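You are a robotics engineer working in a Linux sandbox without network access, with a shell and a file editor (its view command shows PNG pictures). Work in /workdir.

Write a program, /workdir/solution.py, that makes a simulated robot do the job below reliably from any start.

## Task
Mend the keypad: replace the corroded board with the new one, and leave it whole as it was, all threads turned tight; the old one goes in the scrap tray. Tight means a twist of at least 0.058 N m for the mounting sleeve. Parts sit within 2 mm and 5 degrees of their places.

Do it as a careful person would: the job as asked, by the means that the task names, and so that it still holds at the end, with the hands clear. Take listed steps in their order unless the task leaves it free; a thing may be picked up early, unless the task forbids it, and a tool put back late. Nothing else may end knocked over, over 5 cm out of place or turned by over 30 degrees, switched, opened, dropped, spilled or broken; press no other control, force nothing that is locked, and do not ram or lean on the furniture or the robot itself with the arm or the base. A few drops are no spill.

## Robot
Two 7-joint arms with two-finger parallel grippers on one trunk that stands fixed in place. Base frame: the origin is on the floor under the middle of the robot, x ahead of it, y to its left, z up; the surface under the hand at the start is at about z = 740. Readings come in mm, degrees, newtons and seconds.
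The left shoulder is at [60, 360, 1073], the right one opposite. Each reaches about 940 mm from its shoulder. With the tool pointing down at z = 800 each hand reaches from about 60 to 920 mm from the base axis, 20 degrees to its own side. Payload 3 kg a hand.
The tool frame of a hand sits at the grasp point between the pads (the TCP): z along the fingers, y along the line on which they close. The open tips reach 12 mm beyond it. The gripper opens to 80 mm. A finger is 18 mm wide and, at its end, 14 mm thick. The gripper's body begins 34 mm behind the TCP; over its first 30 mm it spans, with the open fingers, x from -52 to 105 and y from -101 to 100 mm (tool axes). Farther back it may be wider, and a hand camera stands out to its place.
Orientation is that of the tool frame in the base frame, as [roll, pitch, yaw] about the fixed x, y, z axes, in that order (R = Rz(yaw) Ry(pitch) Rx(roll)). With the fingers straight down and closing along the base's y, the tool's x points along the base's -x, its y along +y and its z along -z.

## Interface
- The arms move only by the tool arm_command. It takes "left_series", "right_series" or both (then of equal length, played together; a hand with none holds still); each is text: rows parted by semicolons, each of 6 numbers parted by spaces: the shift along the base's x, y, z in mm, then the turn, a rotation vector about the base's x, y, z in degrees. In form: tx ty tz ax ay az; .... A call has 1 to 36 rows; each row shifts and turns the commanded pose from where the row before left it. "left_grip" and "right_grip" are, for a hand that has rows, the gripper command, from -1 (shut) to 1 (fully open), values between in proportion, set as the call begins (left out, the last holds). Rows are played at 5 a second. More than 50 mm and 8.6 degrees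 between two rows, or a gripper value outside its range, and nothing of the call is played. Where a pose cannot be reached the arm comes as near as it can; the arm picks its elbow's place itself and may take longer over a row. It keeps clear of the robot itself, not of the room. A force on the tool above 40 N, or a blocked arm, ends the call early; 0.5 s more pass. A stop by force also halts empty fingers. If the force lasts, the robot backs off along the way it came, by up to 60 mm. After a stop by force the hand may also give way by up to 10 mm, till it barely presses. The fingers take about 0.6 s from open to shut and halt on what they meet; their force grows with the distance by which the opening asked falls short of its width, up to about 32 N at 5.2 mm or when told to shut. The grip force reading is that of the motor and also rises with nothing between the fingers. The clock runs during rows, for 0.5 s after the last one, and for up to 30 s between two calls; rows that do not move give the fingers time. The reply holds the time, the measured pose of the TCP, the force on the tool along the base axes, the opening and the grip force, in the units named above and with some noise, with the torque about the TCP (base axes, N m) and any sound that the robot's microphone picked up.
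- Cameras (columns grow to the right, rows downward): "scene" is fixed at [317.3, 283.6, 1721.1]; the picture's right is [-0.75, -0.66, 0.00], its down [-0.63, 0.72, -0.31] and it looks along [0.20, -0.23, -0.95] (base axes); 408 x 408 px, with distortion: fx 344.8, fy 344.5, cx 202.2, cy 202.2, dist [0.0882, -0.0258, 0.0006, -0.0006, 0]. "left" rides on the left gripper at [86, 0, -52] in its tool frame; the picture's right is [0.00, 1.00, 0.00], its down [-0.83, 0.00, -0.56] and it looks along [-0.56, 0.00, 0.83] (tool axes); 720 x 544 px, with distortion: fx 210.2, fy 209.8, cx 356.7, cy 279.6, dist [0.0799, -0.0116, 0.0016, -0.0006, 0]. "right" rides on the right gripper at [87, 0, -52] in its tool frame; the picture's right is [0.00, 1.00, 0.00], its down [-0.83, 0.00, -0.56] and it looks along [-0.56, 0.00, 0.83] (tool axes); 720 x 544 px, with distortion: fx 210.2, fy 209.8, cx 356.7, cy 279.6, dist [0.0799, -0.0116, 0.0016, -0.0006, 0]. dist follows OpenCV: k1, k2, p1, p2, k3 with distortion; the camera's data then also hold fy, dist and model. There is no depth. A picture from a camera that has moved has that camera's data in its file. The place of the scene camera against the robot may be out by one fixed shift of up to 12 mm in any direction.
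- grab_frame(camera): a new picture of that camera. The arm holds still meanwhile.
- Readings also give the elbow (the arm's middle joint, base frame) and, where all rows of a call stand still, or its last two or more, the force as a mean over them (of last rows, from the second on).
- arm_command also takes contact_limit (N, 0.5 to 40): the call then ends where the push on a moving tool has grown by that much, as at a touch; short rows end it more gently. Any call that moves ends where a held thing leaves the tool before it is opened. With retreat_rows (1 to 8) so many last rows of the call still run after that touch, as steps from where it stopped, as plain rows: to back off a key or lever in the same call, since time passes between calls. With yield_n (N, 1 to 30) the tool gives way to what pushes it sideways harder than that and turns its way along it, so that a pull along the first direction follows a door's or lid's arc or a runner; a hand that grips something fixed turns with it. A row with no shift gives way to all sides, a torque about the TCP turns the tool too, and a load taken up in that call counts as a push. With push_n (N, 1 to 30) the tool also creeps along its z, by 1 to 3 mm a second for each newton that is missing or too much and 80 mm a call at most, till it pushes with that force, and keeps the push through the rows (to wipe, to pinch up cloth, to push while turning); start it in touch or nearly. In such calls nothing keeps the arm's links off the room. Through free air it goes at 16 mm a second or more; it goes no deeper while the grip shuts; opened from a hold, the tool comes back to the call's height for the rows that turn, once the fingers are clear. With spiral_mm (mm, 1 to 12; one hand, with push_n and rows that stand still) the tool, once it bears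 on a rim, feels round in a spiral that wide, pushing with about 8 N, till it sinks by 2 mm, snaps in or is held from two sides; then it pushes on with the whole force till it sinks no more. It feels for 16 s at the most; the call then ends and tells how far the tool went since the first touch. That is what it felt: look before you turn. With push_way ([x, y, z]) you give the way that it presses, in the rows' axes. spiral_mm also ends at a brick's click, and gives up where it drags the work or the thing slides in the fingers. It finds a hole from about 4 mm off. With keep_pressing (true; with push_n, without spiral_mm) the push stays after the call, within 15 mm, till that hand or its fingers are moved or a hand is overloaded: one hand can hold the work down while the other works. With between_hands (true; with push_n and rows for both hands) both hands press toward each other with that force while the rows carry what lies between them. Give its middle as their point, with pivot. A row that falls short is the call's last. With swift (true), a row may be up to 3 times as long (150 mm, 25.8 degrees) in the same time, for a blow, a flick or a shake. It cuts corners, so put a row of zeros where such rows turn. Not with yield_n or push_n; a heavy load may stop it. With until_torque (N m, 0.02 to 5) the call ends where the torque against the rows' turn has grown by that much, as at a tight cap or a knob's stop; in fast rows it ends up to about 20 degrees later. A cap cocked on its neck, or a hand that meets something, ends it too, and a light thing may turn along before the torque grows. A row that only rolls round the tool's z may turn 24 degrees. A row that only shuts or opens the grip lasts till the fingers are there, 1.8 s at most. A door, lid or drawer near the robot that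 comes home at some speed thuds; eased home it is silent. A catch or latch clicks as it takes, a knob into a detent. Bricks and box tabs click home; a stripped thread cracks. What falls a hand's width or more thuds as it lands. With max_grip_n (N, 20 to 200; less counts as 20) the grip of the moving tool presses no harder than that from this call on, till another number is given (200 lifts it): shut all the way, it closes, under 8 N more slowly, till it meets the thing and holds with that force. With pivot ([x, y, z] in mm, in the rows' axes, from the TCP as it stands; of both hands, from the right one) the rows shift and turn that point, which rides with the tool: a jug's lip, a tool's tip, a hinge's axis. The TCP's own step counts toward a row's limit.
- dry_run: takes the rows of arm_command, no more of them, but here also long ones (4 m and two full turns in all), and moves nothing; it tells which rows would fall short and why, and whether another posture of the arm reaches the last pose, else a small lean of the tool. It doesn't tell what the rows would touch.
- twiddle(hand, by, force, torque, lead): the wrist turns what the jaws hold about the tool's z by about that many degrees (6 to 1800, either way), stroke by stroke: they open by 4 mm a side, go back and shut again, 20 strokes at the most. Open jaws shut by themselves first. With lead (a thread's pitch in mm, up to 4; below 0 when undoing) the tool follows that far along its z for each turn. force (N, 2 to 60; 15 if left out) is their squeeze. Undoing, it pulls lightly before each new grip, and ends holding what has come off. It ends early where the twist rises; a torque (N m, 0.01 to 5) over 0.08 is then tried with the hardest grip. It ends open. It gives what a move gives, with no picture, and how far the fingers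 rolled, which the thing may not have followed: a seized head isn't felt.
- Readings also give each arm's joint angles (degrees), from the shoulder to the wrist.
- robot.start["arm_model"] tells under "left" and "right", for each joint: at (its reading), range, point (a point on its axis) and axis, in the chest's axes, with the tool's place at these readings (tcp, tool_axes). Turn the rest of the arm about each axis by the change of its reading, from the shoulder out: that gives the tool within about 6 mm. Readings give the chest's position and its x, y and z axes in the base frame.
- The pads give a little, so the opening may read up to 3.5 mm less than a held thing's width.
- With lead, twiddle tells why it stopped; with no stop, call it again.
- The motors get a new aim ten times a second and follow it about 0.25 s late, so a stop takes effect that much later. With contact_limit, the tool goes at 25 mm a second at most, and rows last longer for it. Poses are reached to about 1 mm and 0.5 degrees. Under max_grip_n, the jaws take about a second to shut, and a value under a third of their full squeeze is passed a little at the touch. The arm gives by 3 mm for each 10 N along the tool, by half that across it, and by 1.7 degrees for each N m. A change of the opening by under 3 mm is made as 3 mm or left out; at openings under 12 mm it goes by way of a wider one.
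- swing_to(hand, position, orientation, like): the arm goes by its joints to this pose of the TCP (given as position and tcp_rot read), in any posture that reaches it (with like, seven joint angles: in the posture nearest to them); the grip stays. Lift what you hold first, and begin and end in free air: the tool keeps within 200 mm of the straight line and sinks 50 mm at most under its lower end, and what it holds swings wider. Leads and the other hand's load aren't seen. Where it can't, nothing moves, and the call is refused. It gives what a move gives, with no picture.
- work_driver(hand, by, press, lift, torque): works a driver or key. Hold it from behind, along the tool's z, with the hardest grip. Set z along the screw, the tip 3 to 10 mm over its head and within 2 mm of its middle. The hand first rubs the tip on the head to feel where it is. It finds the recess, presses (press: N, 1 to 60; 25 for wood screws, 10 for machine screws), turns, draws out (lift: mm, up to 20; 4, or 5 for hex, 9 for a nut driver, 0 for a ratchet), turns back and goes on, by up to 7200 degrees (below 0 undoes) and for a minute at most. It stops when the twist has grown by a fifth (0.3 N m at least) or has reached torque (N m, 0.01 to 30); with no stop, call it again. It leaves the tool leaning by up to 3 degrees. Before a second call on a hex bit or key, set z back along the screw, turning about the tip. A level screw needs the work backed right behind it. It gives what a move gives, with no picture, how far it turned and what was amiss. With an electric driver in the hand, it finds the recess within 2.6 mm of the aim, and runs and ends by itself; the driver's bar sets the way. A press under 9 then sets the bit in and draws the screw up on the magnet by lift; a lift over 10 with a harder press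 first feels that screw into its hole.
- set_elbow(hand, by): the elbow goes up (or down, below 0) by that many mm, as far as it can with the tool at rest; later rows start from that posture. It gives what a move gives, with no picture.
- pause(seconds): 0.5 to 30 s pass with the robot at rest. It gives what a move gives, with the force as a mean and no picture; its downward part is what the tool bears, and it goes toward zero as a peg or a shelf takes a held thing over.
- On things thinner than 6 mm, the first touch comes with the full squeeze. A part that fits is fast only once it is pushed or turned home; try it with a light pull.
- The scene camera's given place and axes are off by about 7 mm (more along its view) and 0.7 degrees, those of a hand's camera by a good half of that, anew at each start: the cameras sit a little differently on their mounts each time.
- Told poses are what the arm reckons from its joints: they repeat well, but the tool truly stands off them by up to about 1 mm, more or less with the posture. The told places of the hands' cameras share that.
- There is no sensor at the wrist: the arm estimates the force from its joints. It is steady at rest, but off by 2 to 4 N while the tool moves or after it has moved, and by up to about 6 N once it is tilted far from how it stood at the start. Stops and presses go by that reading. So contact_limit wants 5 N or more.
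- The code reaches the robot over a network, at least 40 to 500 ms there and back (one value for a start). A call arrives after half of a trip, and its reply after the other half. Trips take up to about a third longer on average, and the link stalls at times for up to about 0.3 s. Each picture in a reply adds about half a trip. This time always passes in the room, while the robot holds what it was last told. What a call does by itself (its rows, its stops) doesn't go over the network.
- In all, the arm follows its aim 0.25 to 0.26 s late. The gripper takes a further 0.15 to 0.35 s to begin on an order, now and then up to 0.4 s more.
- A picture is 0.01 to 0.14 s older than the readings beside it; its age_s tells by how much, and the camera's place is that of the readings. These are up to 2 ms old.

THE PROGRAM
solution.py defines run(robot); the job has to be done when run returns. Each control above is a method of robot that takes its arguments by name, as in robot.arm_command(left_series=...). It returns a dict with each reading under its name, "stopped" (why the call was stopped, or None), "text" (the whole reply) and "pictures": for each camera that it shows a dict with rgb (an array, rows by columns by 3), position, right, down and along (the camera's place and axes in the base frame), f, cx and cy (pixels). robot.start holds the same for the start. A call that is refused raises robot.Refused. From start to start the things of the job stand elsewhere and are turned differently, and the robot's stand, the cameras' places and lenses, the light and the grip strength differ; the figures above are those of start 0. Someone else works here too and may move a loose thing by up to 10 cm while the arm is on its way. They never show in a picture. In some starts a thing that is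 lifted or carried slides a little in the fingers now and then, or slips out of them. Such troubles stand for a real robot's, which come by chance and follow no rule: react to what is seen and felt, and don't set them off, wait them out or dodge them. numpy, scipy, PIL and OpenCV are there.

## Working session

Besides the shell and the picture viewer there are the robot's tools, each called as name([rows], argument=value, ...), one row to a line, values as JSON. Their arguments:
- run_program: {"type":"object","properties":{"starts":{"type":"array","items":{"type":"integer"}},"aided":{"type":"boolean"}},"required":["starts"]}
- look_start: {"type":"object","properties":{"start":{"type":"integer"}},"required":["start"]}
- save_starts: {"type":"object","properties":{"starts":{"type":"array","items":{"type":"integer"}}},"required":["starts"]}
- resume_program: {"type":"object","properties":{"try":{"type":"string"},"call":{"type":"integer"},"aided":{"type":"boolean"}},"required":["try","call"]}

Start 0 reads:
time: 0.0
left_position: [451.1, 294.4, 1049.6]
left_tcp_rot: [-179.9, 0.0, -179.9]
left_wrist_force: [-0.1, 0.0, 0.0]
left_moment: [0.0, -0.01, 0.0]
left_gripper_width: 80.1
left_grasp_force: 0.0
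left_joint angles: [4.5, -25.1, 4.8, 147.7, 2.6, 57.4, 7.6]
left_elbow: [0.0, 358.0, 1393.9]
right_position: [634.5, -158.5, 1067.9]
right_tcp_rot: [180.0, -0.1, -180.0]
right_wrist_force: [0.0, 0.1, 0.1]
right_moment: [-0.01, 0.01, 0.0]
right_gripper_width: 80.1
right_grasp_force: 0.0
right_joint angles: [15.5, 10.7, 4.1, 105.2, -0.9, 64.3, 19.9]
right_elbow: [192.8, -317.0, 1368.0]
chest position: [0.1, 0.0, 1073.2]
chest axes: [[1.0, 0.0004, 0.0], [-0.0004, 1.0, 0.0], [0.0, 0.0, 1.0]]
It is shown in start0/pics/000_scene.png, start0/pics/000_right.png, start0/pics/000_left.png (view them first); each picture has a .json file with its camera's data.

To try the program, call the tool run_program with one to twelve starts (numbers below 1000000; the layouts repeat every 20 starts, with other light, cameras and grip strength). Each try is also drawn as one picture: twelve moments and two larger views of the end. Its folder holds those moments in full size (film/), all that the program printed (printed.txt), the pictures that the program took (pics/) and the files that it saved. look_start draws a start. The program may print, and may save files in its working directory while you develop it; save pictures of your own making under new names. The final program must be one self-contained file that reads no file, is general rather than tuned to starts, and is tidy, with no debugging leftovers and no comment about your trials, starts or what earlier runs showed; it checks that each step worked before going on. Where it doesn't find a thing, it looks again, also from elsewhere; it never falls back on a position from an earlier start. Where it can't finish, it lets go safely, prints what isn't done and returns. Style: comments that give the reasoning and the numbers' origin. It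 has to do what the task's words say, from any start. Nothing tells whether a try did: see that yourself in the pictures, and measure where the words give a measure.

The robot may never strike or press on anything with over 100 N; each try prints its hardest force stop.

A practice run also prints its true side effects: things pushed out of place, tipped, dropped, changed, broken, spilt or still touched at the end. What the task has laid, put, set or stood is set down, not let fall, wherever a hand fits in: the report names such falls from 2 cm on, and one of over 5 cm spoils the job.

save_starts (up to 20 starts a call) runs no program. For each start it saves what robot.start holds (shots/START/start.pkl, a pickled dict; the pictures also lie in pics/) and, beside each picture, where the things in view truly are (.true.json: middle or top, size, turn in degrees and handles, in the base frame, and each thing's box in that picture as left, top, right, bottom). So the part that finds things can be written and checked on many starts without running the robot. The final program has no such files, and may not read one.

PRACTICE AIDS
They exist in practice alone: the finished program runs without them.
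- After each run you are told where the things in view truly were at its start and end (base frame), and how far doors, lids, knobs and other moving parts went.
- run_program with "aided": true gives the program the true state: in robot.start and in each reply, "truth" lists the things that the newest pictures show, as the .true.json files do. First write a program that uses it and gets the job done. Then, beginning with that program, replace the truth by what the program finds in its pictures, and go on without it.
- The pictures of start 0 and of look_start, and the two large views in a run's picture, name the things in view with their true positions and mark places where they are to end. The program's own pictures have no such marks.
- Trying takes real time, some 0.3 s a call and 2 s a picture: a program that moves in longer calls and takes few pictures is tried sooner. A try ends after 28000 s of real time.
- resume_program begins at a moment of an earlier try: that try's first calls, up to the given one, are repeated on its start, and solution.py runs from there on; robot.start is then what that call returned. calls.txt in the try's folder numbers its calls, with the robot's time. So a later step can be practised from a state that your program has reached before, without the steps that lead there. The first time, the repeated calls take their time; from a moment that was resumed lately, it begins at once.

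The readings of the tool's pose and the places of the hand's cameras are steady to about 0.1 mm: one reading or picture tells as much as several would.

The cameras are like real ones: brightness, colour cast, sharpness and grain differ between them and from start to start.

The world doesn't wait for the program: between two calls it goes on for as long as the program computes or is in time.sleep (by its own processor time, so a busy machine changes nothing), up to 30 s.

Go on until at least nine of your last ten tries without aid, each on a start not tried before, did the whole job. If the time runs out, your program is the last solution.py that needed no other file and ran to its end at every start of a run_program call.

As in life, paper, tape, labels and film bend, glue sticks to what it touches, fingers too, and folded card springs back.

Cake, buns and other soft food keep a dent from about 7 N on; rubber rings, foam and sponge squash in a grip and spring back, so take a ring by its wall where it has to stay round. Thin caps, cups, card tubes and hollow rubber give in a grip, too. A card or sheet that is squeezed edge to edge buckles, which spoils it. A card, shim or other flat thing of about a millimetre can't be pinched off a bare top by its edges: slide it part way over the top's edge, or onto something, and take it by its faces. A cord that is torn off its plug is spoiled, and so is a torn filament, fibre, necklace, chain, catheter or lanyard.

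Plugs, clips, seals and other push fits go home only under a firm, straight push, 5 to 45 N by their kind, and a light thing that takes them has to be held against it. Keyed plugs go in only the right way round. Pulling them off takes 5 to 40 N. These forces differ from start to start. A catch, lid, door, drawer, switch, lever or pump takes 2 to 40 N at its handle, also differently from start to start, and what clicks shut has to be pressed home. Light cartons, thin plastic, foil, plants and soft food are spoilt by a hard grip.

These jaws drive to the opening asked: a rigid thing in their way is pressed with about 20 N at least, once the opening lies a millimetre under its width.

```bash
cd /workdir; ls -laR . | head -50; cat start0/pics/*.json
```

```text
.:
total 16
drwxr-xr-x  4 agent agent 4096 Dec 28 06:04 .
drwxr-xr-x 22 root  root  4096 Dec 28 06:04 ..
drwxr-xr-x  2 agent agent 4096 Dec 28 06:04 pics
drwxr-xr-x  3 agent agent 4096 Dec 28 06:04 start0

./pics:
total 8
drwxr-xr-x 2 agent agent 4096 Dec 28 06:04 .
drwxr-xr-x 4 agent agent 4096 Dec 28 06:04 ..

./start0:
total 12
drwxr-xr-x 3 agent agent 4096 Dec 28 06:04 .
drwxr-xr-x 4 agent agent 4096 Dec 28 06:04 ..
drwxr-xr-x 2 agent agent 4096 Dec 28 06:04 pics

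./start0/pics:
total 1412
drwxr-xr-x 2 agent agent   4096 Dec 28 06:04 .
drwxr-xr-x 3 agent agent   4096 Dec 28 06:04 ..
-rw-r--r-- 1 agent agent    273 Jan  1  1970 000_left.json
-rw-r--r-- 1 agent agent 579705 Jan  1  1970 000_left.png
-rw-r--r-- 1 agent agent    267 Jan  1  1970 000_right.json
-rw-r--r-- 1 agent agent 552239 Jan  1  1970 000_right.png
-rw-r--r-- 1 agent agent    276 Jan  1  1970 000_scene.json
-rw-r--r-- 1 agent agent 290289 Jan  1  1970 000_scene.png
{"position": [365.0, 294.8, 1101.6], "right": [-0.0008, 1.0, -0.002], "down": [0.8273, 0.0018, 0.5619], "along": [0.5619, -0.0013, -0.8272], "f": 210.2, "cx": 356.7, "cy": 279.6, "fy": 209.8, "dist": [0.0799, -0.0116, 0.0016, -0.0006, 0], "model": "radial", "age_s": 0.023}{"position": [548.7, -159.1, 1118.9], "right": [0.0005, 1.0, -0.0009], "down": [0.828, 0.0, 0.5608], "along": [0.5608, -0.001, -0.828], "f": 210.2, "cx": 356.7, "cy": 279.6, "fy": 209.8, "dist": [0.0799, -0.0116, 0.0016, -0.0006, 0], "model": "radial", "age_s": 0.05}{"position": [317.3, 283.6, 1721.1], "right": [-0.7531, -0.6579, 0.0], "down": [-0.6252, 0.7157, -0.3112], "along": [0.2047, -0.2344, -0.9503], "f": 344.8, "cx": 202.2, "cy": 202.2, "fy": 344.5, "dist": [0.0882, -0.0258, 0.0006, -0.0006, 0], "model": "radial", "age_s": 0.062}
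```

View /workdir/start0/pics/000_scene.png

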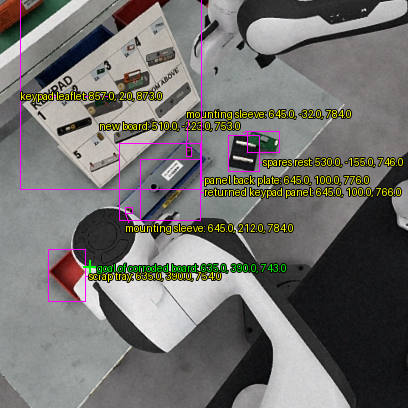

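View /workdir/start0/pics/000_right.png

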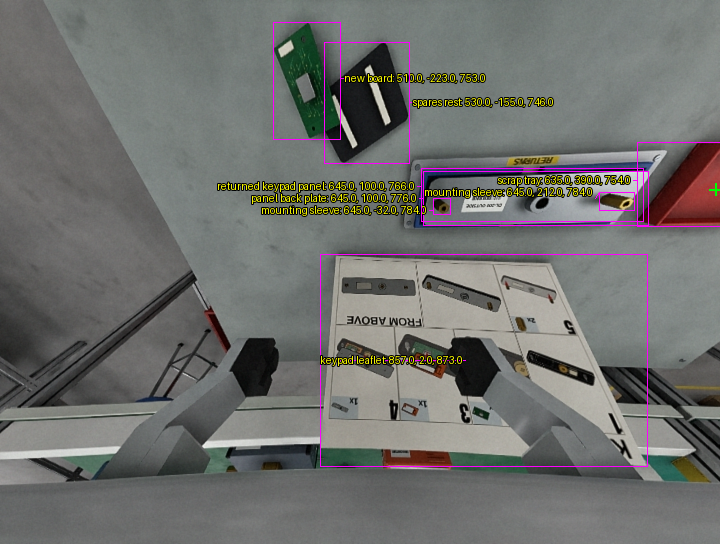

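View /workdir/start0/pics/000_left.png

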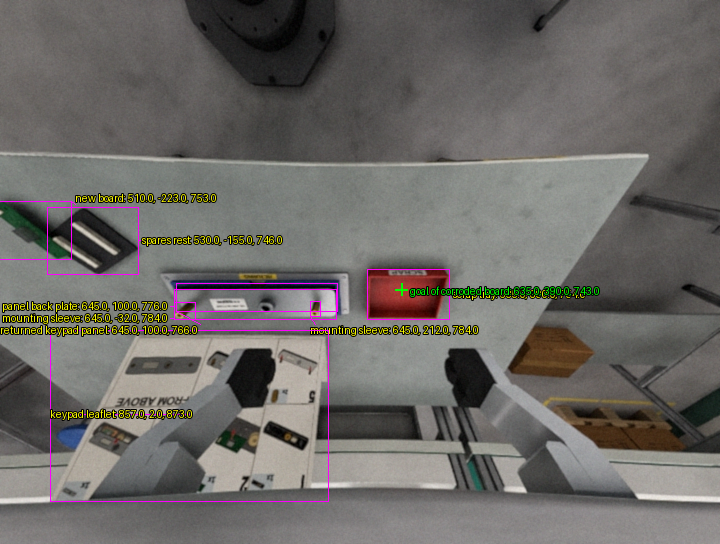

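save_starts(starts=[0,1,2,3,4,5,6,7,8,9,10,11,12,13,14,15,16,17,18,19])

```text
shots/0: start.pkl, pics/000_scene.true.json, pics/000_right.true.json, pics/000_left.true.json
shots/1: start.pkl, pics/000_scene.true.json, pics/000_right.true.json, pics/000_left.true.json
shots/2: start.pkl, pics/000_scene.true.json, pics/000_right.true.json, pics/000_left.true.json
shots/3: start.pkl, pics/000_scene.true.json, pics/000_right.true.json, pics/000_left.true.json
shots/4: start.pkl, pics/000_scene.true.json, pics/000_right.true.json, pics/000_left.true.json
shots/5: start.pkl, pics/000_scene.true.json, pics/000_right.true.json, pics/000_left.true.json
shots/6: start.pkl, pics/000_scene.true.json, pics/000_right.true.json, pics/000_left.true.json
shots/7: start.pkl, pics/000_scene.true.json, pics/000_right.true.json, pics/000_left.true.json
shots/8: start.pkl, pics/000_scene.true.json, pics/000_right.true.json, pics/000_left.true.json
shots/9: start.pkl, pics/000_scene.true.json, pics/000_right.true.json, pics/000_left.true.json
shots/10: start.pkl, pics/000_scene.true.json, pics/000_right.true.json, pics/000_left.true.json
shots/11: start.pkl, pics/000_scene.true.json, pics/000_right.true.json, pics/000_left.true.json
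shots/12: start.pkl, pics/000_scene.true.json, pics/000_right.true.json, pics/000_left.true.json
shots/13: start.pkl, pics/000_scene.true.json, pics/000_right.true.json, pics/000_left.true.json
shots/14: start.pkl, pics/000_scene.true.json, pics/000_right.true.json, pics/000_left.true.json
shots/15: start.pkl, pics/000_scene.true.json, pics/000_right.true.json, pics/000_left.true.json
shots/16: start.pkl, pics/000_scene.true.json, pics/000_right.true.json, pics/000_left.true.json
shots/17: start.pkl, pics/000_scene.true.json, pics/000_right.true.json, pics/000_left.true.json
shots/18: start.pkl, pics/000_scene.true.json, pics/000_right.true.json, pics/000_left.true.json
shots/19: start.pkl, pics/000_scene.true.json, pics/000_right.true.json, pics/000_left.true.json
```

```bash
cd /workdir; ls -R shots | head -40; nproc; free -g; python3 -c "import cv2, numpy, scipy; print(cv2.__version__, numpy.__version__, scipy.__version__)"; python3 --version; pip list 2>/dev/null
```

```text
shots:
0
1
10
11
12
13
14
15
16
17
18
19
2
3
4
5
6
7
8
9

shots/0:
pics
start.pkl

shots/0/pics:
000_left.json
000_left.png
000_left.true.json
000_right.json
000_right.png
000_right.true.json
000_scene.json
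000_scene.png
000_scene.true.json

shots/1:
pics
start.pkl
2
               total        used        free      shared  buff/cache   available
Mem:               3           0           3           0           0           3
Swap:              0           0           0
4.12.0 2.3.5 1.16.1
Python 3.13.15
```

```bash
cd /workdir; cat shots/0/pics/000_right.true.json; echo; python3 -c "
import pickle
d=pickle.load(open('shots/0/start.pkl','rb'))
for k,v in d.items():
    if k=='pictures':
        for c,p in v.items(): print(c,{a:(b if a!='rgb' else b.shape) for a,b in p.items()})
    else: print(k,repr(v))
"
```

```text
{"time_s": 0.0, "things": [{"name": "new board", "centre": [510.0, -223.0, 753.0], "size": [90.0, 52.0, 12.0], "yaw": -160.0, "tilt": 16, "foot_top_z": [740.0, 766.0], "box": [273, 22, 340, 139]}, {"name": "panel back plate", "centre": [645.0, 100.0, 776.0], "size": [300.0, 72.0, 16.0], "yaw": -90.0, "tilt": 0, "foot_top_z": [768.0, 784.0], "box": [423, 171, 648, 225]}, {"name": "mounting sleeve", "centre": [645.0, 212.0, 784.0], "size": [14.0, 16.0, 30.0], "yaw": -90.0, "tilt": 0, "foot_top_z": [769.0, 799.0], "box": [599, 192, 634, 210]}, {"name": "mounting sleeve", "centre": [645.0, -32.0, 784.0], "size": [14.0, 16.0, 30.0], "yaw": -90.0, "tilt": 0, "foot_top_z": [769.0, 799.0], "box": [433, 198, 450, 214]}, {"name": "scrap tray", "top": [635.0, 390.0, 743.0], "size": [140.0, 100.0], "yaw": -90.0}, {"name": "spares rest", "centre": [530.0, -155.0, 746.0], "size": [110.0, 80.0, 13.0], "yaw": -60.0, "tilt": 0, "foot_top_z": [740.0, 753.0], "box": [324, 42, 409, 163]}, {"name": "keypad leaflet", "centre": [857.0, 2.0, 873.0], "size": [420.0, 193.0, 265.0], "yaw": -93.0, "tilt": 0, "foot_top_z": [740.0, 1005.0], "box": [320, 254, 647, 466]}, {"name": "scrap tray",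 "centre": [635.0, 390.0, 754.0], "size": [150.0, 110.0, 28.0], "yaw": -90.0, "tilt": 0, "foot_top_z": [740.0, 768.0], "box": [637, 142, 740, 226]}, {"name": "returned keypad panel", "centre": [645.0, 100.0, 766.0], "size": [300.0, 72.0, 36.0], "yaw": -90.0, "tilt": 0, "foot_top_z": [748.0, 784.0], "box": [421, 168, 643, 221]}]}
stopped None
text 'time: 0.0\nleft_position: [451.1, 294.4, 1049.6]\nleft_tcp_rot: [-179.9, 0.0, -179.9]\nleft_wrist_force: [-0.1, 0.0, 0.0]\nleft_moment: [0.0, -0.01, 0.0]\nleft_gripper_width: 80.1\nleft_grasp_force: 0.0\nleft_joint angles: [4.5, -25.1, 4.8, 147.7, 2.6, 57.4, 7.6]\nleft_elbow: [0.0, 358.0, 1393.9]\nright_position: [634.5, -158.5, 1067.9]\nright_tcp_rot: [180.0, -0.1, -180.0]\nright_wrist_force: [0.0, 0.1, 0.1]\nright_moment: [-0.01, 0.01, 0.0]\nright_gripper_width: 80.1\nright_grasp_force: 0.0\nright_joint angles: [15.5, 10.7, 4.1, 105.2, -0.9, 64.3, 19.9]\nright_elbow: [192.8, -317.0, 1368.0]\nchest position: [0.1, 0.0, 1073.2]\nchest axes: [[1.0, 0.0004, 0.0], [-0.0004, 1.0, 0.0], [0.0, 0.0, 1.0]]'
time 0.0
left_position [451.1, 294.4, 1049.6]
left_tcp_rot [-179.9, 0.0, -179.9]
left_wrist_force [-0.1, 0.0, 0.0]
left_moment [0.0, -0.01, 0.0]
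left_gripper_width 80.1
left_grasp_force 0.0
left_joint angles [4.5, -25.1, 4.8, 147.7, 2.6, 57.4, 7.6]
left_elbow [0.0, 358.0, 1393.9]
right_position [634.5, -158.5, 1067.9]
right_tcp_rot [180.0, -0.1, -180.0]
right_wrist_force [0.0, 0.1, 0.1]
right_moment [-0.01, 0.01, 0.0]
right_gripper_width 80.1
right_grasp_force 0.0
right_joint angles [15.5, 10.7, 4.1, 105.2, -0.9, 64.3, 19.9]
right_elbow [192.8, -317.0, 1368.0]
chest position [0.1, 0.0, 1073.2]
chest axes [[1.0, 0.0004, 0.0], [-0.0004, 1.0, 0.0], [0.0, 0.0, 1.0]]
scene {'position': array([ 317.3,  283.6, 1721.1]), 'right': array([-0.7531, -0.6579,  0.    ]), 'down': array([-0.6252,  0.7157, -0.3112]), 'along': array([ 0.2047, -0.2344, -0.9503]), 'f': 344.8, 'cx': 202.2, 'cy': 202.2, 'fy': 344.5, 'dist': array([ 0.0882, -0.0258,  0.0006, -0.0006,  0.    ]), 'model': 'radial', 'age_s': 0.062, 'rgb': (408, 408, 3)}
right {'position': array([ 548.7, -159.1, 1118.9]), 'right': array([ 5.e-04,  1.e+00, -9.e-04]), 'down': array([0.828 , 0.    , 0.5608]), 'along': array([ 0.5608, -0.001 , -0.828 ]), 'f': 210.2, 'cx': 356.7, 'cy': 279.6, 'fy': 209.8, 'dist': array([ 0.0799, -0.0116,  0.0016, -0.0006,  0.    ]), 'model': 'radial', 'age_s': 0.05, 'rgb': (544, 720, 3)}
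left {'position': array([ 365. ,  294.8, 1101.6]), 'right': array([-8.e-04,  1.e+00, -2.e-03]), 'down': array([0.8273, 0.0018, 0.5619]), 'along': array([ 0.5619, -0.0013, -0.8272]), 'f': 210.2, 'cx': 356.7, 'cy': 279.6, 'fy': 209.8, 'dist': array([ 0.0799, -0.0116,  0.0016, -0.0006,  0.    ]), 'model': 'radial', 'age_s': 0.023, 'rgb': (544, 720, 3)}
arm_model {'left': {'at': [4.5, -25.13, 4.79, 147.68, 2.55, 57.39, 7.56], 'range': [[-164.0, 164.0], [-99.0, 99.0], [-164.0, 164.0], [6.0, 174.0], [-164.0, 164.0], [-33.0, 179.0], [-209.0, 119.0]], 'point': [[60.0, 360.0, 0.0], [60.0, 360.0, 0.0], [-73.8, 370.5, 286.1], [-0.1, 357.8, 321.0], [364.2, 306.1, 183.5], [364.2, 306.1, 183.5], [451.4, 294.5, 76.6]], 'axis': [[0.0, 0.0, -1.0], [0.0785, 0.9969, 0.0], [0.4233, -0.0333, -0.9054], [0.1536, 0.9875, 0.0355], [-0.8352, 0.1105, 0.5388], [0.1299, 0.9915, -0.002], [0.0001, 0.002, 1.0]], 'slides': [False, False, False, False, False, False, False], 'tcp': [451.4, 294.3, -23.4], 'tool_axes': [[-1.0, -0.0017, 0.0001], [-0.0017, 1.0, -0.002], [-0.0001, -0.002, -1.0]]}, 'right': {'at': [15.48, 10.72, 4.11, 105.16, -0.86, 64.26, 19.87], 'range': [[-164.0, 164.0], [-99.0, 99.0], [-164.0, 164.0], [6.0, 174.0], [-164.0, 164.0], [-33.0, 179.0], [-209.0, 119.0]], 'point': [[60.0, -360.0, 0.0], [60.0, -360.0, 0.0], [116.7, -344.3, 310.5], [193.0, -317.0, 295.2], [552.2, -188.4, 202.0], [552.2, -188.4, 202.0], [634.8, -158.5, 94.8]], 'axis': [[0.0, 0.0, 1.0], [-0.267, 0.9637, 0.0], [0.1793, 0.0497, 0.9825], [-0.3341, 0.9424, 0.0133], [0.8463, 0.3062, -0.436], [-0.3403, 0.9403, -0.0001], [-0.0017, -0.0007, -1.0]], 'slides': [False, False, False, False, False, False, False], 'tcp': [634.6, -158.6, -5.2], 'tool_axes': [[-1.0, -0.0004, 0.0017], [-0.0004, 1.0, -0.0007], [-0.0017, -0.0007, -1.0]]}}
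```

```bash
cd /workdir; python3 -c "
import json,pickle
for s in range(20):
    seen={}
    for c in ['scene','left','right']:
        t=json.load(open(f'shots/{s}/pics/000_{c}.true.json'))
        items=t if isinstance(t,list) else t.get('things',t)
        for it in items:
            k=(it['name'],str(it.get('middle',it.get('top'))))
            seen[k]={a:b for a,b in it.items() if a not in('box','name')}
    d=pickle.load(open(f'shots/{s}/start.pkl','rb'))
    print('---',s,d['left_position'],d['right_position'],d['chest position'])
    for k in sorted(seen): print('  ',k[0],seen[k])
" | head -80
```

```text
--- 0 [451.1, 294.4, 1049.6] [634.5, -158.5, 1067.9] [0.1, 0.0, 1073.2]
   keypad leaflet {'centre': [857.0, 2.0, 873.0], 'size': [420.0, 193.0, 265.0], 'yaw': -93.0, 'tilt': 0, 'foot_top_z': [740.0, 1005.0]}
   mounting sleeve {'centre': [645.0, -32.0, 784.0], 'size': [14.0, 16.0, 30.0], 'yaw': -90.0, 'tilt': 0, 'foot_top_z': [769.0, 799.0]}
   new board {'centre': [510.0, -223.0, 753.0], 'size': [90.0, 52.0, 12.0], 'yaw': -160.0, 'tilt': 16, 'foot_top_z': [740.0, 766.0]}
   panel back plate {'centre': [645.0, 100.0, 776.0], 'size': [300.0, 72.0, 16.0], 'yaw': -90.0, 'tilt': 0, 'foot_top_z': [768.0, 784.0]}
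   returned keypad panel {'centre': [645.0, 100.0, 766.0], 'size': [300.0, 72.0, 36.0], 'yaw': -90.0, 'tilt': 0, 'foot_top_z': [748.0, 784.0]}
   scrap tray {'centre': [635.0, 390.0, 754.0], 'size': [150.0, 110.0, 28.0], 'yaw': -90.0, 'tilt': 0, 'foot_top_z': [740.0, 768.0]}
   scrap tray {'top': [635.0, 390.0, 743.0], 'size': [140.0, 100.0], 'yaw': -90.0}
   spares rest {'centre': [530.0, -155.0, 746.0], 'size': [110.0, 80.0, 13.0], 'yaw': -60.0, 'tilt': 0, 'foot_top_z': [740.0, 753.0]}
--- 1 [548.0, 229.3, 1075.6] [573.4, -219.1, 1013.0] [0.1, 0.1, 1073.0]
   keypad leaflet {'centre': [861.0, 161.0, 873.0], 'size': [420.0, 193.0, 265.0], 'yaw': -103.0, 'tilt': 0, 'foot_top_z': [740.0, 1005.0]}
   mounting sleeve {'centre': [595.0, -82.0, 784.0], 'size': [14.0, 16.0, 30.0], 'yaw': -90.0, 'tilt': 0, 'foot_top_z': [769.0, 799.0]}
   new board {'centre': [503.0, -295.0, 754.0], 'size': [90.0, 52.0, 12.0], 'yaw': -42.0, 'tilt': 9, 'foot_top_z': [740.0, 768.0]}
   panel back plate {'centre': [595.0, 50.0, 776.0], 'size': [300.0, 72.0, 16.0], 'yaw': -90.0, 'tilt': 0, 'foot_top_z': [768.0, 784.0]}
   returned keypad panel {'centre': [595.0, 50.0, 766.0], 'size': [300.0, 72.0, 36.0], 'yaw': -90.0, 'tilt': 0, 'foot_top_z': [748.0, 784.0]}
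   scrap tray {'centre': [585.0, 340.0, 754.0], 'size': [150.0, 110.0, 28.0], 'yaw': -90.0, 'tilt': 0, 'foot_top_z': [740.0, 768.0]}
   scrap tray {'top': [585.0, 340.0, 743.0], 'size': [140.0, 100.0], 'yaw': -90.0}
   spares rest {'centre': [487.0, -232.0, 746.0], 'size': [110.0, 80.0, 13.0], 'yaw': -78.0, 'tilt': 0, 'foot_top_z': [740.0, 753.0]}
--- 2 [388.9, 340.0, 1094.0] [659.4, -138.8, 1056.3] [-0.2, 0.1, 1073.0]
   keypad leaflet {'centre': [730.0, 213.0, 873.0], 'size': [420.0, 193.0, 265.0], 'yaw': -95.0, 'tilt': 0, 'foot_top_z': [740.0, 1005.0]}
   mounting sleeve {'centre': [545.0, 18.0, 784.0], 'size': [14.0, 16.0, 30.0], 'yaw': -90.0, 'tilt': 0, 'foot_top_z': [769.0, 799.0]}
   new board {'centre': [611.0, -145.0, 759.0], 'size': [90.0, 52.0, 12.0], 'yaw': -61.0, 'tilt': 0, 'foot_top_z': [753.0, 765.0]}
   panel back plate {'centre': [545.0, 150.0, 776.0], 'size': [300.0, 72.0, 16.0], 'yaw': -90.0, 'tilt': 0, 'foot_top_z': [768.0, 784.0]}
   returned keypad panel {'centre': [545.0, 150.0, 766.0], 'size': [300.0, 72.0, 36.0], 'yaw': -90.0, 'tilt': 0, 'foot_top_z': [748.0, 784.0]}
   scrap tray {'centre': [535.0, 440.0, 754.0], 'size': [150.0, 110.0, 28.0], 'yaw': -90.0, 'tilt': 0, 'foot_top_z': [740.0, 768.0]}
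   scrap tray {'top': [535.0, 440.0, 743.0], 'size': [140.0, 100.0], 'yaw': -90.0}
   spares rest {'centre': [585.0, -122.0, 746.0], 'size': [110.0, 80.0, 13.0], 'yaw': -95.0, 'tilt': 0, 'foot_top_z': [740.0, 753.0]}
--- 3 [471.5, 345.9, 1092.2] [532.3, -133.4, 987.3] [0.0, -0.0, 1073.0]
   mounting sleeve {'centre': [645.0, -32.0, 784.0], 'size': [14.0, 16.0, 30.0], 'yaw': -90.0, 'tilt': 0, 'foot_top_z': [769.0, 799.0]}
   new board {'centre': [486.0, -88.0, 746.0], 'size': [90.0, 52.0, 12.0], 'yaw': 156.0, 'tilt': 0, 'foot_top_z': [740.0, 752.0]}
   panel back plate {'centre': [645.0, 100.0, 776.0], 'size': [300.0, 72.0, 16.0], 'yaw': -90.0, 'tilt': 0, 'foot_top_z': [768.0, 784.0]}
   returned keypad panel {'centre': [645.0, 100.0, 766.0], 'size': [300.0, 72.0, 36.0], 'yaw': -90.0, 'tilt': 0, 'foot_top_z': [748.0, 784.0]}
   scrap tray {'centre': [635.0, 390.0, 754.0], 'size': [150.0, 110.0, 28.0], 'yaw': -90.0, 'tilt': 0, 'foot_top_z': [740.0, 768.0]}
   scrap tray {'top': [635.0, 390.0, 743.0], 'size': [140.0, 100.0], 'yaw': -90.0}
   spares rest {'centre': [615.0, -165.0, 746.0], 'size': [110.0, 80.0, 13.0], 'yaw': -90.0, 'tilt': 0, 'foot_top_z': [740.0, 753.0]}
--- 4 [497.5, 229.5, 1054.9] [471.4, -215.8, 1010.9] [-0.0, -0.1, 1073.1]
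   mounting sleeve {'centre': [645.0, -132.0, 784.0], 'size': [14.0, 16.0, 30.0], 'yaw': -90.0, 'tilt': 0, 'foot_top_z': [769.0, 799.0]}
   new board {'centre': [473.0, -166.0, 746.0], 'size': [90.0, 52.0, 12.0], 'yaw': -140.0, 'tilt': 0, 'foot_top_z': [740.0, 752.0]}
   panel back plate {'centre': [645.0, 0.0, 776.0], 'size': [300.0, 72.0, 16.0], 'yaw': -90.0, 'tilt': 0, 'foot_top_z': [768.0, 784.0]}
   returned keypad panel {'centre': [645.0, 0.0, 766.0], 'size': [300.0, 72.0, 36.0], 'yaw': -90.0, 'tilt': 0, 'foot_top_z': [748.0, 784.0]}
   scrap tray {'centre': [635.0, 290.0, 754.0], 'size': [150.0, 110.0, 28.0], 'yaw': -90.0, 'tilt': 0, 'foot_top_z': [740.0, 768.0]}
   scrap tray {'top': [635.0, 290.0, 743.0], 'size': [140.0, 100.0], 'yaw': -90.0}
   spares rest {'centre': [615.0, -265.0, 746.0], 'size': [110.0, 80.0, 13.0], 'yaw': -90.0, 'tilt': 0, 'foot_top_z': [740.0, 753.0]}
--- 5 [491.0, 184.9, 1048.5] [561.4, -221.9, 1050.9] [0.0, 0.1, 1073.0]
   keypad leaflet {'centre': [858.0, 129.0, 873.0], 'size': [420.0, 193.0, 265.0], 'yaw': -76.0, 'tilt': 0, 'foot_top_z': [740.0, 1005.0]}
   mounting sleeve {'centre': [645.0, -132.0, 784.0], 'size': [14.0, 16.0, 30.0], 'yaw': -90.0, 'tilt': 0, 'foot_top_z': [769.0, 799.0]}
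   new board {'centre': [641.0, -261.0, 754.0], 'size': [90.0, 52.0, 12.0], 'yaw': -149.0, 'tilt': 18, 'foot_top_z': [740.0, 768.0]}
   panel back plate {'centre': [645.0, 0.0, 776.0], 'size': [300.0, 72.0, 16.0], 'yaw': -90.0, 'tilt': 0, 'foot_top_z': [768.0, 784.0]}
   returned keypad panel {'centre': [645.0, 0.0, 766.0], 'size': [300.0, 72.0, 36.0], 'yaw': -90.0, 'tilt': 0, 'foot_top_z': [748.0, 784.0]}
   scrap tray {'centre': [635.0, 290.0, 754.0], 'size': [150.0, 110.0, 28.0], 'yaw': -90.0, 'tilt': 0, 'foot_top_z': [740.0, 768.0]}
   scrap tray {'top': [635.0, 290.0, 743.0], 'size': [140.0, 100.0], 'yaw': -90.0}
   spares rest {'centre': [655.0, -307.0, 746.0], 'size': [110.0, 80.0, 13.0], 'yaw': -59.0, 'tilt': 0, 'foot_top_z': [740.0, 753.0]}
--- 6 [466.8, 233.2, 1065.4] [549.5, -194.8, 1069.7] [-0.0, -0.1, 1072.8]
   keypad leaflet {'centre': [817.0, 32.0, 873.0], 'size': [420.0, 193.0, 265.0], 'yaw': -76.0, 'tilt': 0, 'foot_top_z': [740.0, 1005.0]}
   mounting sleeve {'centre': [595.0, -132.0, 784.0], 'size': [14.0, 16.0, 30.0], 'yaw': -90.0, 'tilt': 0, 'foot_top_z': [769.0, 799.0]}
   new board {'centre': [648.0, -292.0, 755.0], 'size': [90.0, 52.0, 12.0], 'yaw': -60.0, 'tilt': 18, 'foot_top_z': [740.0, 771.0]}
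   panel back plate {'centre': [595.0, 0.0, 776.0], 'size': [300.0, 72.0, 16.0], 'yaw': -90.0, 'tilt': 0, 'foot_top_z': [768.0, 784.0]}
   returned keypad panel {'centre': [595.0, 0.0, 766.0], 'size': [300.0, 72.0, 36.0], 'yaw': -90.0, 'tilt': 0, 'foot_top_z': [748.0, 784.0]}
   scrap tray {'centre': [585.0, 290.0, 754.0], 'size': [150.0, 110.0, 28.0], 'yaw': -90.0, 'tilt': 0, 'foot_top_z': [740.0, 768.0]}
   scrap tray {'top': [585.0, 290.0, 743.0], 'size': [140.0, 100.0], 'yaw': -90.0}
   spares rest {'centre': [694.0, -294.0, 746.0], 'size': [110.0, 80.0, 13.0], 'yaw': -68.0, 'tilt': 0, 'foot_top_z': [740.0, 753.0]}
--- 7 [631.8, 207.8, 1019.2] [508.4, -299.6, 1089.9] [0.2, 0.0, 1073.0]
   keypad leaflet {'centre': [780.0, 119.0, 873.0], 'size': [420.0, 193.0, 265.0], 'yaw': -75.0, 'tilt': 0, 'foot_top_z': [740.0, 1005.0]}
   mounting sleeve {'centre': [545.0, -132.0, 784.0], 'size': [14.0, 16.0, 30.0], 'yaw': -90.0, 'tilt': 0, 'foot_top_z': [769.0, 799.0]}
   new board {'centre': [637.0, -338.0, 746.0], 'size': [90.0, 52.0, 12.0], 'yaw': 18.0, 'tilt': 0, 'foot_top_z': [740.0, 752.0]}
   panel back plate {'centre': [545.0, 0.0, 776.0], 'size': [300.0, 72.0, 16.0], 'yaw': -90.0, 'tilt': 0, 'foot_top_z': [768.0, 784.0]}
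   returned keypad panel {'centre': [545.0, 0.0, 766.0], 'size': [300.0, 72.0, 36.0], 'yaw': -90.0, 'tilt': 0, 'foot_top_z': [748.0, 784.0]}
   scrap tray {'centre': [535.0, 290.0, 754.0], 'size': [150.0, 110.0, 28.0], 'yaw': -90.0, 'tilt': 0, 'foot_top_z': [740.0, 768.0]}
   scrap tray {'top': [535.0, 290.0, 743.0], 'size': [140.0, 100.0], 'yaw': -90.0}
   spares rest {'centre': [515.0, -265.0, 746.0], 'size': [110.0, 80.0, 13.0], 'yaw': -90.0, 'tilt': 0, 'foot_top_z': [740.0, 753.0]}
--- 8 [572.3, 254.1, 994.6] [568.5, -261.7, 1073.9] [-0.1, 0.0, 1073.1]
   keypad leaflet {'centre': [762.0, -107.0, 873.0], 'size': [420.0, 193.0, 265.0], 'yaw': -76.0, 'tilt': 0, 'foot_top_z': [740.0, 1005.0]}
   mounting sleeve {'centre': [545.0, -132.0, 784.0], 'size': [14.0, 16.0, 30.0], 'yaw': -90.0, 'tilt': 0, 'foot_top_z': [769.0, 799.0]}
   new board {'centre': [404.0, -270.0, 746.0], 'size': [90.0, 52.0, 12.0], 'yaw': -127.0, 'tilt': 0, 'foot_top_z': [740.0, 752.0]}
   panel back plate {'centre': [545.0, 0.0, 776.0], 'size': [300.0, 72.0, 16.0], 'yaw': -90.0, 'tilt': 0, 'foot_top_z': [768.0, 784.0]}
   returned keypad panel {'centre': [545.0, 0.0, 766.0], 'size': [300.0, 72.0, 36.0], 'yaw': -90.0, 'tilt': 0, 'foot_top_z': [748.0, 784.0]}
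   scrap tray {'centre': [535.0, 290.0, 754.0], 'size': [150.0, 110.0, 28.0], 'yaw': -90.0, 'tilt': 0, 'foot_top_z': [740.0, 768.0]}
   scrap tray {'top': [535.0, 290.0, 743.0], 'size': [140.0, 100.0], 'yaw': -90.0}
   spares rest {'centre': [515.0, -265.0, 746.0], 'size': [110.0, 80.0, 13.0], 'yaw': -90.0, 'tilt': 0, 'foot_top_z': [740.0, 753.0]}
--- 9 [450.1, 360.4, 1072.2] [548.3, -133.4, 1054.1] [-0.1, -0.0, 1073.0]Exception ignored on flushing sys.stdout:
BrokenPipeError: [Errno 32] Broken pipe
```

```bash
cd /workdir; cat > truth.py <<'E'
import json,pickle
def things(s):
    seen={}
    for c in ['scene','left','right']:
        t=json.load(open(f'shots/{s}/pics/000_{c}.true.json'))
        for it in t['things']:
            k=(it['name'],str(it.get('centre',it.get('top'))))
            seen[k]=it
    return list(seen.values())
if __name__=='__main__':
  for s in range(20):
    d=pickle.load(open(f'shots/{s}/start.pkl','rb'))
    print('---',s,d['left_position'],d['right_position'], d['pictures']['scene']['position'])
    print('   '+' | '.join(f"{it['name']} {it['centre']} y{it['yaw']} t{it['tilt']}" for it in sorted(things(s),key=lambda i:i['name']) if 'centre' in it and it['name'] not in('panel back plate',)))
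E
python3 truth.py
```

```text
--- 0 [451.1, 294.4, 1049.6] [634.5, -158.5, 1067.9] [ 317.3  283.6 1721.1]
   keypad leaflet [857.0, 2.0, 873.0] y-93.0 t0 | mounting sleeve [645.0, 212.0, 784.0] y-90.0 t0 | mounting sleeve [645.0, -32.0, 784.0] y-90.0 t0 | new board [510.0, -223.0, 753.0] y-160.0 t16 | returned keypad panel [645.0, 100.0, 766.0] y-90.0 t0 | scrap tray [635.0, 390.0, 754.0] y-90.0 t0 | spares rest [530.0, -155.0, 746.0] y-60.0 t0
--- 1 [548.0, 229.3, 1075.6] [573.4, -219.1, 1013.0] [ 239.3  652.4 1435.4]
   keypad leaflet [861.0, 161.0, 873.0] y-103.0 t0 | mounting sleeve [595.0, 162.0, 784.0] y-90.0 t0 | mounting sleeve [595.0, -82.0, 784.0] y-90.0 t0 | new board [503.0, -295.0, 754.0] y-42.0 t9 | returned keypad panel [595.0, 50.0, 766.0] y-90.0 t0 | scrap tray [585.0, 340.0, 754.0] y-90.0 t0 | spares rest [487.0, -232.0, 746.0] y-78.0 t0
--- 2 [388.9, 340.0, 1094.0] [659.4, -138.8, 1056.3] [ 178.3   62.8 1724.9]
   keypad leaflet [730.0, 213.0, 873.0] y-95.0 t0 | mounting sleeve [545.0, 262.0, 784.0] y-90.0 t0 | mounting sleeve [545.0, 18.0, 784.0] y-90.0 t0 | new board [611.0, -145.0, 759.0] y-61.0 t0 | returned keypad panel [545.0, 150.0, 766.0] y-90.0 t0 | scrap tray [535.0, 440.0, 754.0] y-90.0 t0 | spares rest [585.0, -122.0, 746.0] y-95.0 t0
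--- 3 [471.5, 345.9, 1092.2] [532.3, -133.4, 987.3] [ 621.6 -552.  1423.4]
   mounting sleeve [645.0, 212.0, 784.0] y-90.0 t0 | mounting sleeve [645.0, -32.0, 784.0] y-90.0 t0 | new board [486.0, -88.0, 746.0] y156.0 t0 | returned keypad panel [645.0, 100.0, 766.0] y-90.0 t0 | scrap tray [635.0, 390.0, 754.0] y-90.0 t0 | spares rest [615.0, -165.0, 746.0] y-90.0 t0
--- 4 [497.5, 229.5, 1054.9] [471.4, -215.8, 1010.9] [ 408.9 -861.  1703.4]
   mounting sleeve [645.0, 112.0, 784.0] y-90.0 t0 | mounting sleeve [645.0, -132.0, 784.0] y-90.0 t0 | new board [473.0, -166.0, 746.0] y-140.0 t0 | returned keypad panel [645.0, 0.0, 766.0] y-90.0 t0 | scrap tray [635.0, 290.0, 754.0] y-90.0 t0 | spares rest [615.0, -265.0, 746.0] y-90.0 t0
--- 5 [491.0, 184.9, 1048.5] [561.4, -221.9, 1050.9] [ 529.6 -658.4 1398.3]
   keypad leaflet [858.0, 129.0, 873.0] y-76.0 t0 | mounting sleeve [645.0, 112.0, 784.0] y-90.0 t0 | mounting sleeve [645.0, -132.0, 784.0] y-90.0 t0 | new board [641.0, -261.0, 754.0] y-149.0 t18 | returned keypad panel [645.0, 0.0, 766.0] y-90.0 t0 | scrap tray [635.0, 290.0, 754.0] y-90.0 t0 | spares rest [655.0, -307.0, 746.0] y-59.0 t0
--- 6 [466.8, 233.2, 1065.4] [549.5, -194.8, 1069.7] [ 223.3 -571.5 1436.2]
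   keypad leaflet [817.0, 32.0, 873.0] y-76.0 t0 | mounting sleeve [595.0, 112.0, 784.0] y-90.0 t0 | mounting sleeve [595.0, -132.0, 784.0] y-90.0 t0 | new board [648.0, -292.0, 755.0] y-60.0 t18 | returned keypad panel [595.0, 0.0, 766.0] y-90.0 t0 | scrap tray [585.0, 290.0, 754.0] y-90.0 t0 | spares rest [694.0, -294.0, 746.0] y-68.0 t0
--- 7 [631.8, 207.8, 1019.2] [508.4, -299.6, 1089.9] [ 204.5   14.5 1730.9]
   keypad leaflet [780.0, 119.0, 873.0] y-75.0 t0 | mounting sleeve [545.0, 112.0, 784.0] y-90.0 t0 | mounting sleeve [545.0, -132.0, 784.0] y-90.0 t0 | new board [637.0, -338.0, 746.0] y18.0 t0 | returned keypad panel [545.0, 0.0, 766.0] y-90.0 t0 | scrap tray [535.0, 290.0, 754.0] y-90.0 t0 | spares rest [515.0, -265.0, 746.0] y-90.0 t0
--- 8 [572.3, 254.1, 994.6] [568.5, -261.7, 1073.9] [ 174.5    4.8 1758.9]
   keypad leaflet [762.0, -107.0, 873.0] y-76.0 t0 | mounting sleeve [545.0, 112.0, 784.0] y-90.0 t0 | mounting sleeve [545.0, -132.0, 784.0] y-90.0 t0 | new board [404.0, -270.0, 746.0] y-127.0 t0 | returned keypad panel [545.0, 0.0, 766.0] y-90.0 t0 | scrap tray [535.0, 290.0, 754.0] y-90.0 t0 | spares rest [515.0, -265.0, 746.0] y-90.0 t0
--- 9 [450.1, 360.4, 1072.2] [548.3, -133.4, 1054.1] [ 172.2  799.3 1352.6]
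   keypad leaflet [795.0, 153.0, 873.0] y-92.0 t0 | mounting sleeve [595.0, 262.0, 784.0] y-90.0 t0 | mounting sleeve [595.0, 18.0, 784.0] y-90.0 t0 | new board [495.0, -77.0, 749.0] y-65.0 t3 | returned keypad panel [595.0, 150.0, 766.0] y-90.0 t0 | scrap tray [585.0, 440.0, 754.0] y-90.0 t0 | spares rest [576.0, -100.0, 746.0] y-120.0 t0
--- 10 [533.5, 265.6, 1036.4] [481.4, -194.9, 1003.7] [ 150.5  276.6 2030.1]
   keypad leaflet [711.0, -96.0, 873.0] y-104.0 t0 | mounting sleeve [495.0, 112.0, 784.0] y-90.0 t0 | mounting sleeve [495.0, -132.0, 784.0] y-90.0 t0 | new board [447.0, -270.0, 755.0] y123.0 t17 | returned keypad panel [495.0, 0.0, 766.0] y-90.0 t0 | scrap tray [485.0, 290.0, 754.0] y-90.0 t0 | spares rest [406.0, -291.0, 746.0] y-63.0 t0
--- 11 [455.5, 258.6, 1020.5] [480.4, -69.7, 1033.0] [ 368.7  827.3 1446.2]
   keypad leaflet [778.0, 241.0, 873.0] y-95.0 t0 | mounting sleeve [595.0, 262.0, 784.0] y-90.0 t0 | mounting sleeve [595.0, 18.0, 784.0] y-90.0 t0 | new board [662.0, -145.0, 746.0] y70.0 t0 | returned keypad panel [595.0, 150.0, 766.0] y-90.0 t0 | scrap tray [585.0, 440.0, 754.0] y-90.0 t0 | spares rest [565.0, -115.0, 746.0] y-90.0 t0
--- 12 [504.1, 132.9, 1018.7] [484.4, -257.3, 1038.5] [ 333.2   82.9 1689.2]
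   keypad leaflet [827.0, -11.0, 873.0] y-84.0 t0 | mounting sleeve [545.0, 12.0, 784.0] y-90.0 t0 | mounting sleeve [545.0, -232.0, 784.0] y-90.0 t0 | new board [660.0, -212.0, 746.0] y-78.0 t0 | returned keypad panel [545.0, -100.0, 766.0] y-90.0 t0 | scrap tray [535.0, 190.0, 754.0] y-90.0 t0 | spares rest [515.0, -365.0, 746.0] y-90.0 t0
--- 13 [471.2, 298.5, 999.0] [479.6, -74.3, 1023.1] [ 265.9 -807.1 1578.2]
   keypad leaflet [812.0, 118.0, 873.0] y-84.0 t0 | mounting sleeve [545.0, 212.0, 784.0] y-90.0 t0 | mounting sleeve [545.0, -32.0, 784.0] y-90.0 t0 | new board [396.0, -85.0, 746.0] y-5.0 t0 | returned keypad panel [545.0, 100.0, 766.0] y-90.0 t0 | scrap tray [535.0, 390.0, 754.0] y-90.0 t0 | spares rest [515.0, -165.0, 746.0] y-90.0 t0
--- 14 [527.0, 142.5, 984.5] [479.5, -274.2, 1005.4] [3.507e+02 1.000e-01 1.746e+03]
   keypad leaflet [858.0, 47.0, 873.0] y-88.0 t0 | mounting sleeve [645.0, 62.0, 784.0] y-90.0 t0 | mounting sleeve [645.0, -182.0, 784.0] y-90.0 t0 | new board [799.0, -295.0, 746.0] y-151.0 t0 | returned keypad panel [645.0, -50.0, 766.0] y-90.0 t0 | scrap tray [635.0, 240.0, 754.0] y-90.0 t0 | spares rest [615.0, -315.0, 746.0] y-90.0 t0
--- 15 [530.2, 363.0, 997.7] [673.6, -174.9, 1008.7] [ 262.8   25.3 1718.5]
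   keypad leaflet [753.0, 261.0, 873.0] y-82.0 t0 | mounting sleeve [545.0, 262.0, 784.0] y-90.0 t0 | mounting sleeve [545.0, 18.0, 784.0] y-90.0 t0 | new board [518.0, -146.0, 754.0] y23.0 t10 | returned keypad panel [545.0, 150.0, 766.0] y-90.0 t0 | scrap tray [535.0, 440.0, 754.0] y-90.0 t0 | spares rest [575.0, -145.0, 746.0] y-79.0 t0
--- 16 [538.4, 225.4, 988.3] [629.7, -238.4, 1078.6] [ 103.  -629.2 1402.4]
   keypad leaflet [696.0, -81.0, 873.0] y-91.0 t0 | mounting sleeve [495.0, 112.0, 784.0] y-90.0 t0 | mounting sleeve [495.0, -132.0, 784.0] y-90.0 t0 | new board [346.0, -298.0, 749.0] y131.0 t3 | returned keypad panel [495.0, 0.0, 766.0] y-90.0 t0 | scrap tray [485.0, 290.0, 754.0] y-90.0 t0 | spares rest [340.0, -199.0, 746.0] y-66.0 t0
--- 17 [472.8, 306.6, 1080.1] [408.0, -42.9, 1073.0] [ -72.3  985.  1574.5]
   keypad leaflet [791.0, 221.0, 873.0] y-88.0 t0 | mounting sleeve [595.0, 262.0, 784.0] y-90.0 t0 | mounting sleeve [595.0, 18.0, 784.0] y-90.0 t0 | new board [494.0, -178.0, 746.0] y109.0 t0 | returned keypad panel [595.0, 150.0, 766.0] y-90.0 t0 | scrap tray [585.0, 440.0, 754.0] y-90.0 t0 | spares rest [565.0, -115.0, 746.0] y-90.0 t0
--- 18 [614.0, 241.6, 998.9] [528.7, -157.0, 1042.9] [  22.4 1025.5 1506.7]
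   keypad leaflet [724.0, -34.0, 873.0] y-95.0 t0 | mounting sleeve [545.0, 112.0, 784.0] y-90.0 t0 | mounting sleeve [545.0, -132.0, 784.0] y-90.0 t0 | new board [385.0, -68.0, 746.0] y162.0 t0 | returned keypad panel [545.0, 0.0, 766.0] y-90.0 t0 | scrap tray [535.0, 290.0, 754.0] y-90.0 t0 | spares rest [515.0, -265.0, 746.0] y-90.0 t0
--- 19 [473.8, 209.2, 1059.8] [569.6, -322.5, 1035.4] [ 361.9   26.2 1737.4]
   mounting sleeve [645.0, 112.0, 784.0] y-90.0 t0 | mounting sleeve [645.0, -132.0, 784.0] y-90.0 t0 | new board [487.0, -293.0, 749.0] y68.0 t4 | returned keypad panel [645.0, 0.0, 766.0] y-90.0 t0 | scrap tray [635.0, 290.0, 754.0] y-90.0 t0 | spares rest [546.0, -234.0, 746.0] y-115.0 t0
```

```bash
cd /workdir; python3 -c "
from PIL import Image
import pickle
for c,name in [('right','r'),('scene','s'),('left','l')]:
    ims=[Image.fromarray(pickle.load(open(f'shots/{s}/start.pkl','rb'))['pictures'][c]['rgb']) for s in range(20)]
    w,h=ims[0].size
    n=3 if c!='scene' else 5
    per=6 if c!='scene' else 20
    for k in range(0,20,per):
        sub=ims[k:k+per]
        M=Image.new('RGB',(w*n,h*((len(sub)+n-1)//n)))
        for i,im in enumerate(sub): M.paste(im,((i%n)*w,(i//n)*h))
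        M.save(f'pics/m_{name}{k}.png')
"; ls pics
```

```text
m_l0.png
m_l12.png
m_l18.png
m_l6.png
m_r0.png
m_r12.png
m_r18.png
m_r6.png
m_s0.png
```

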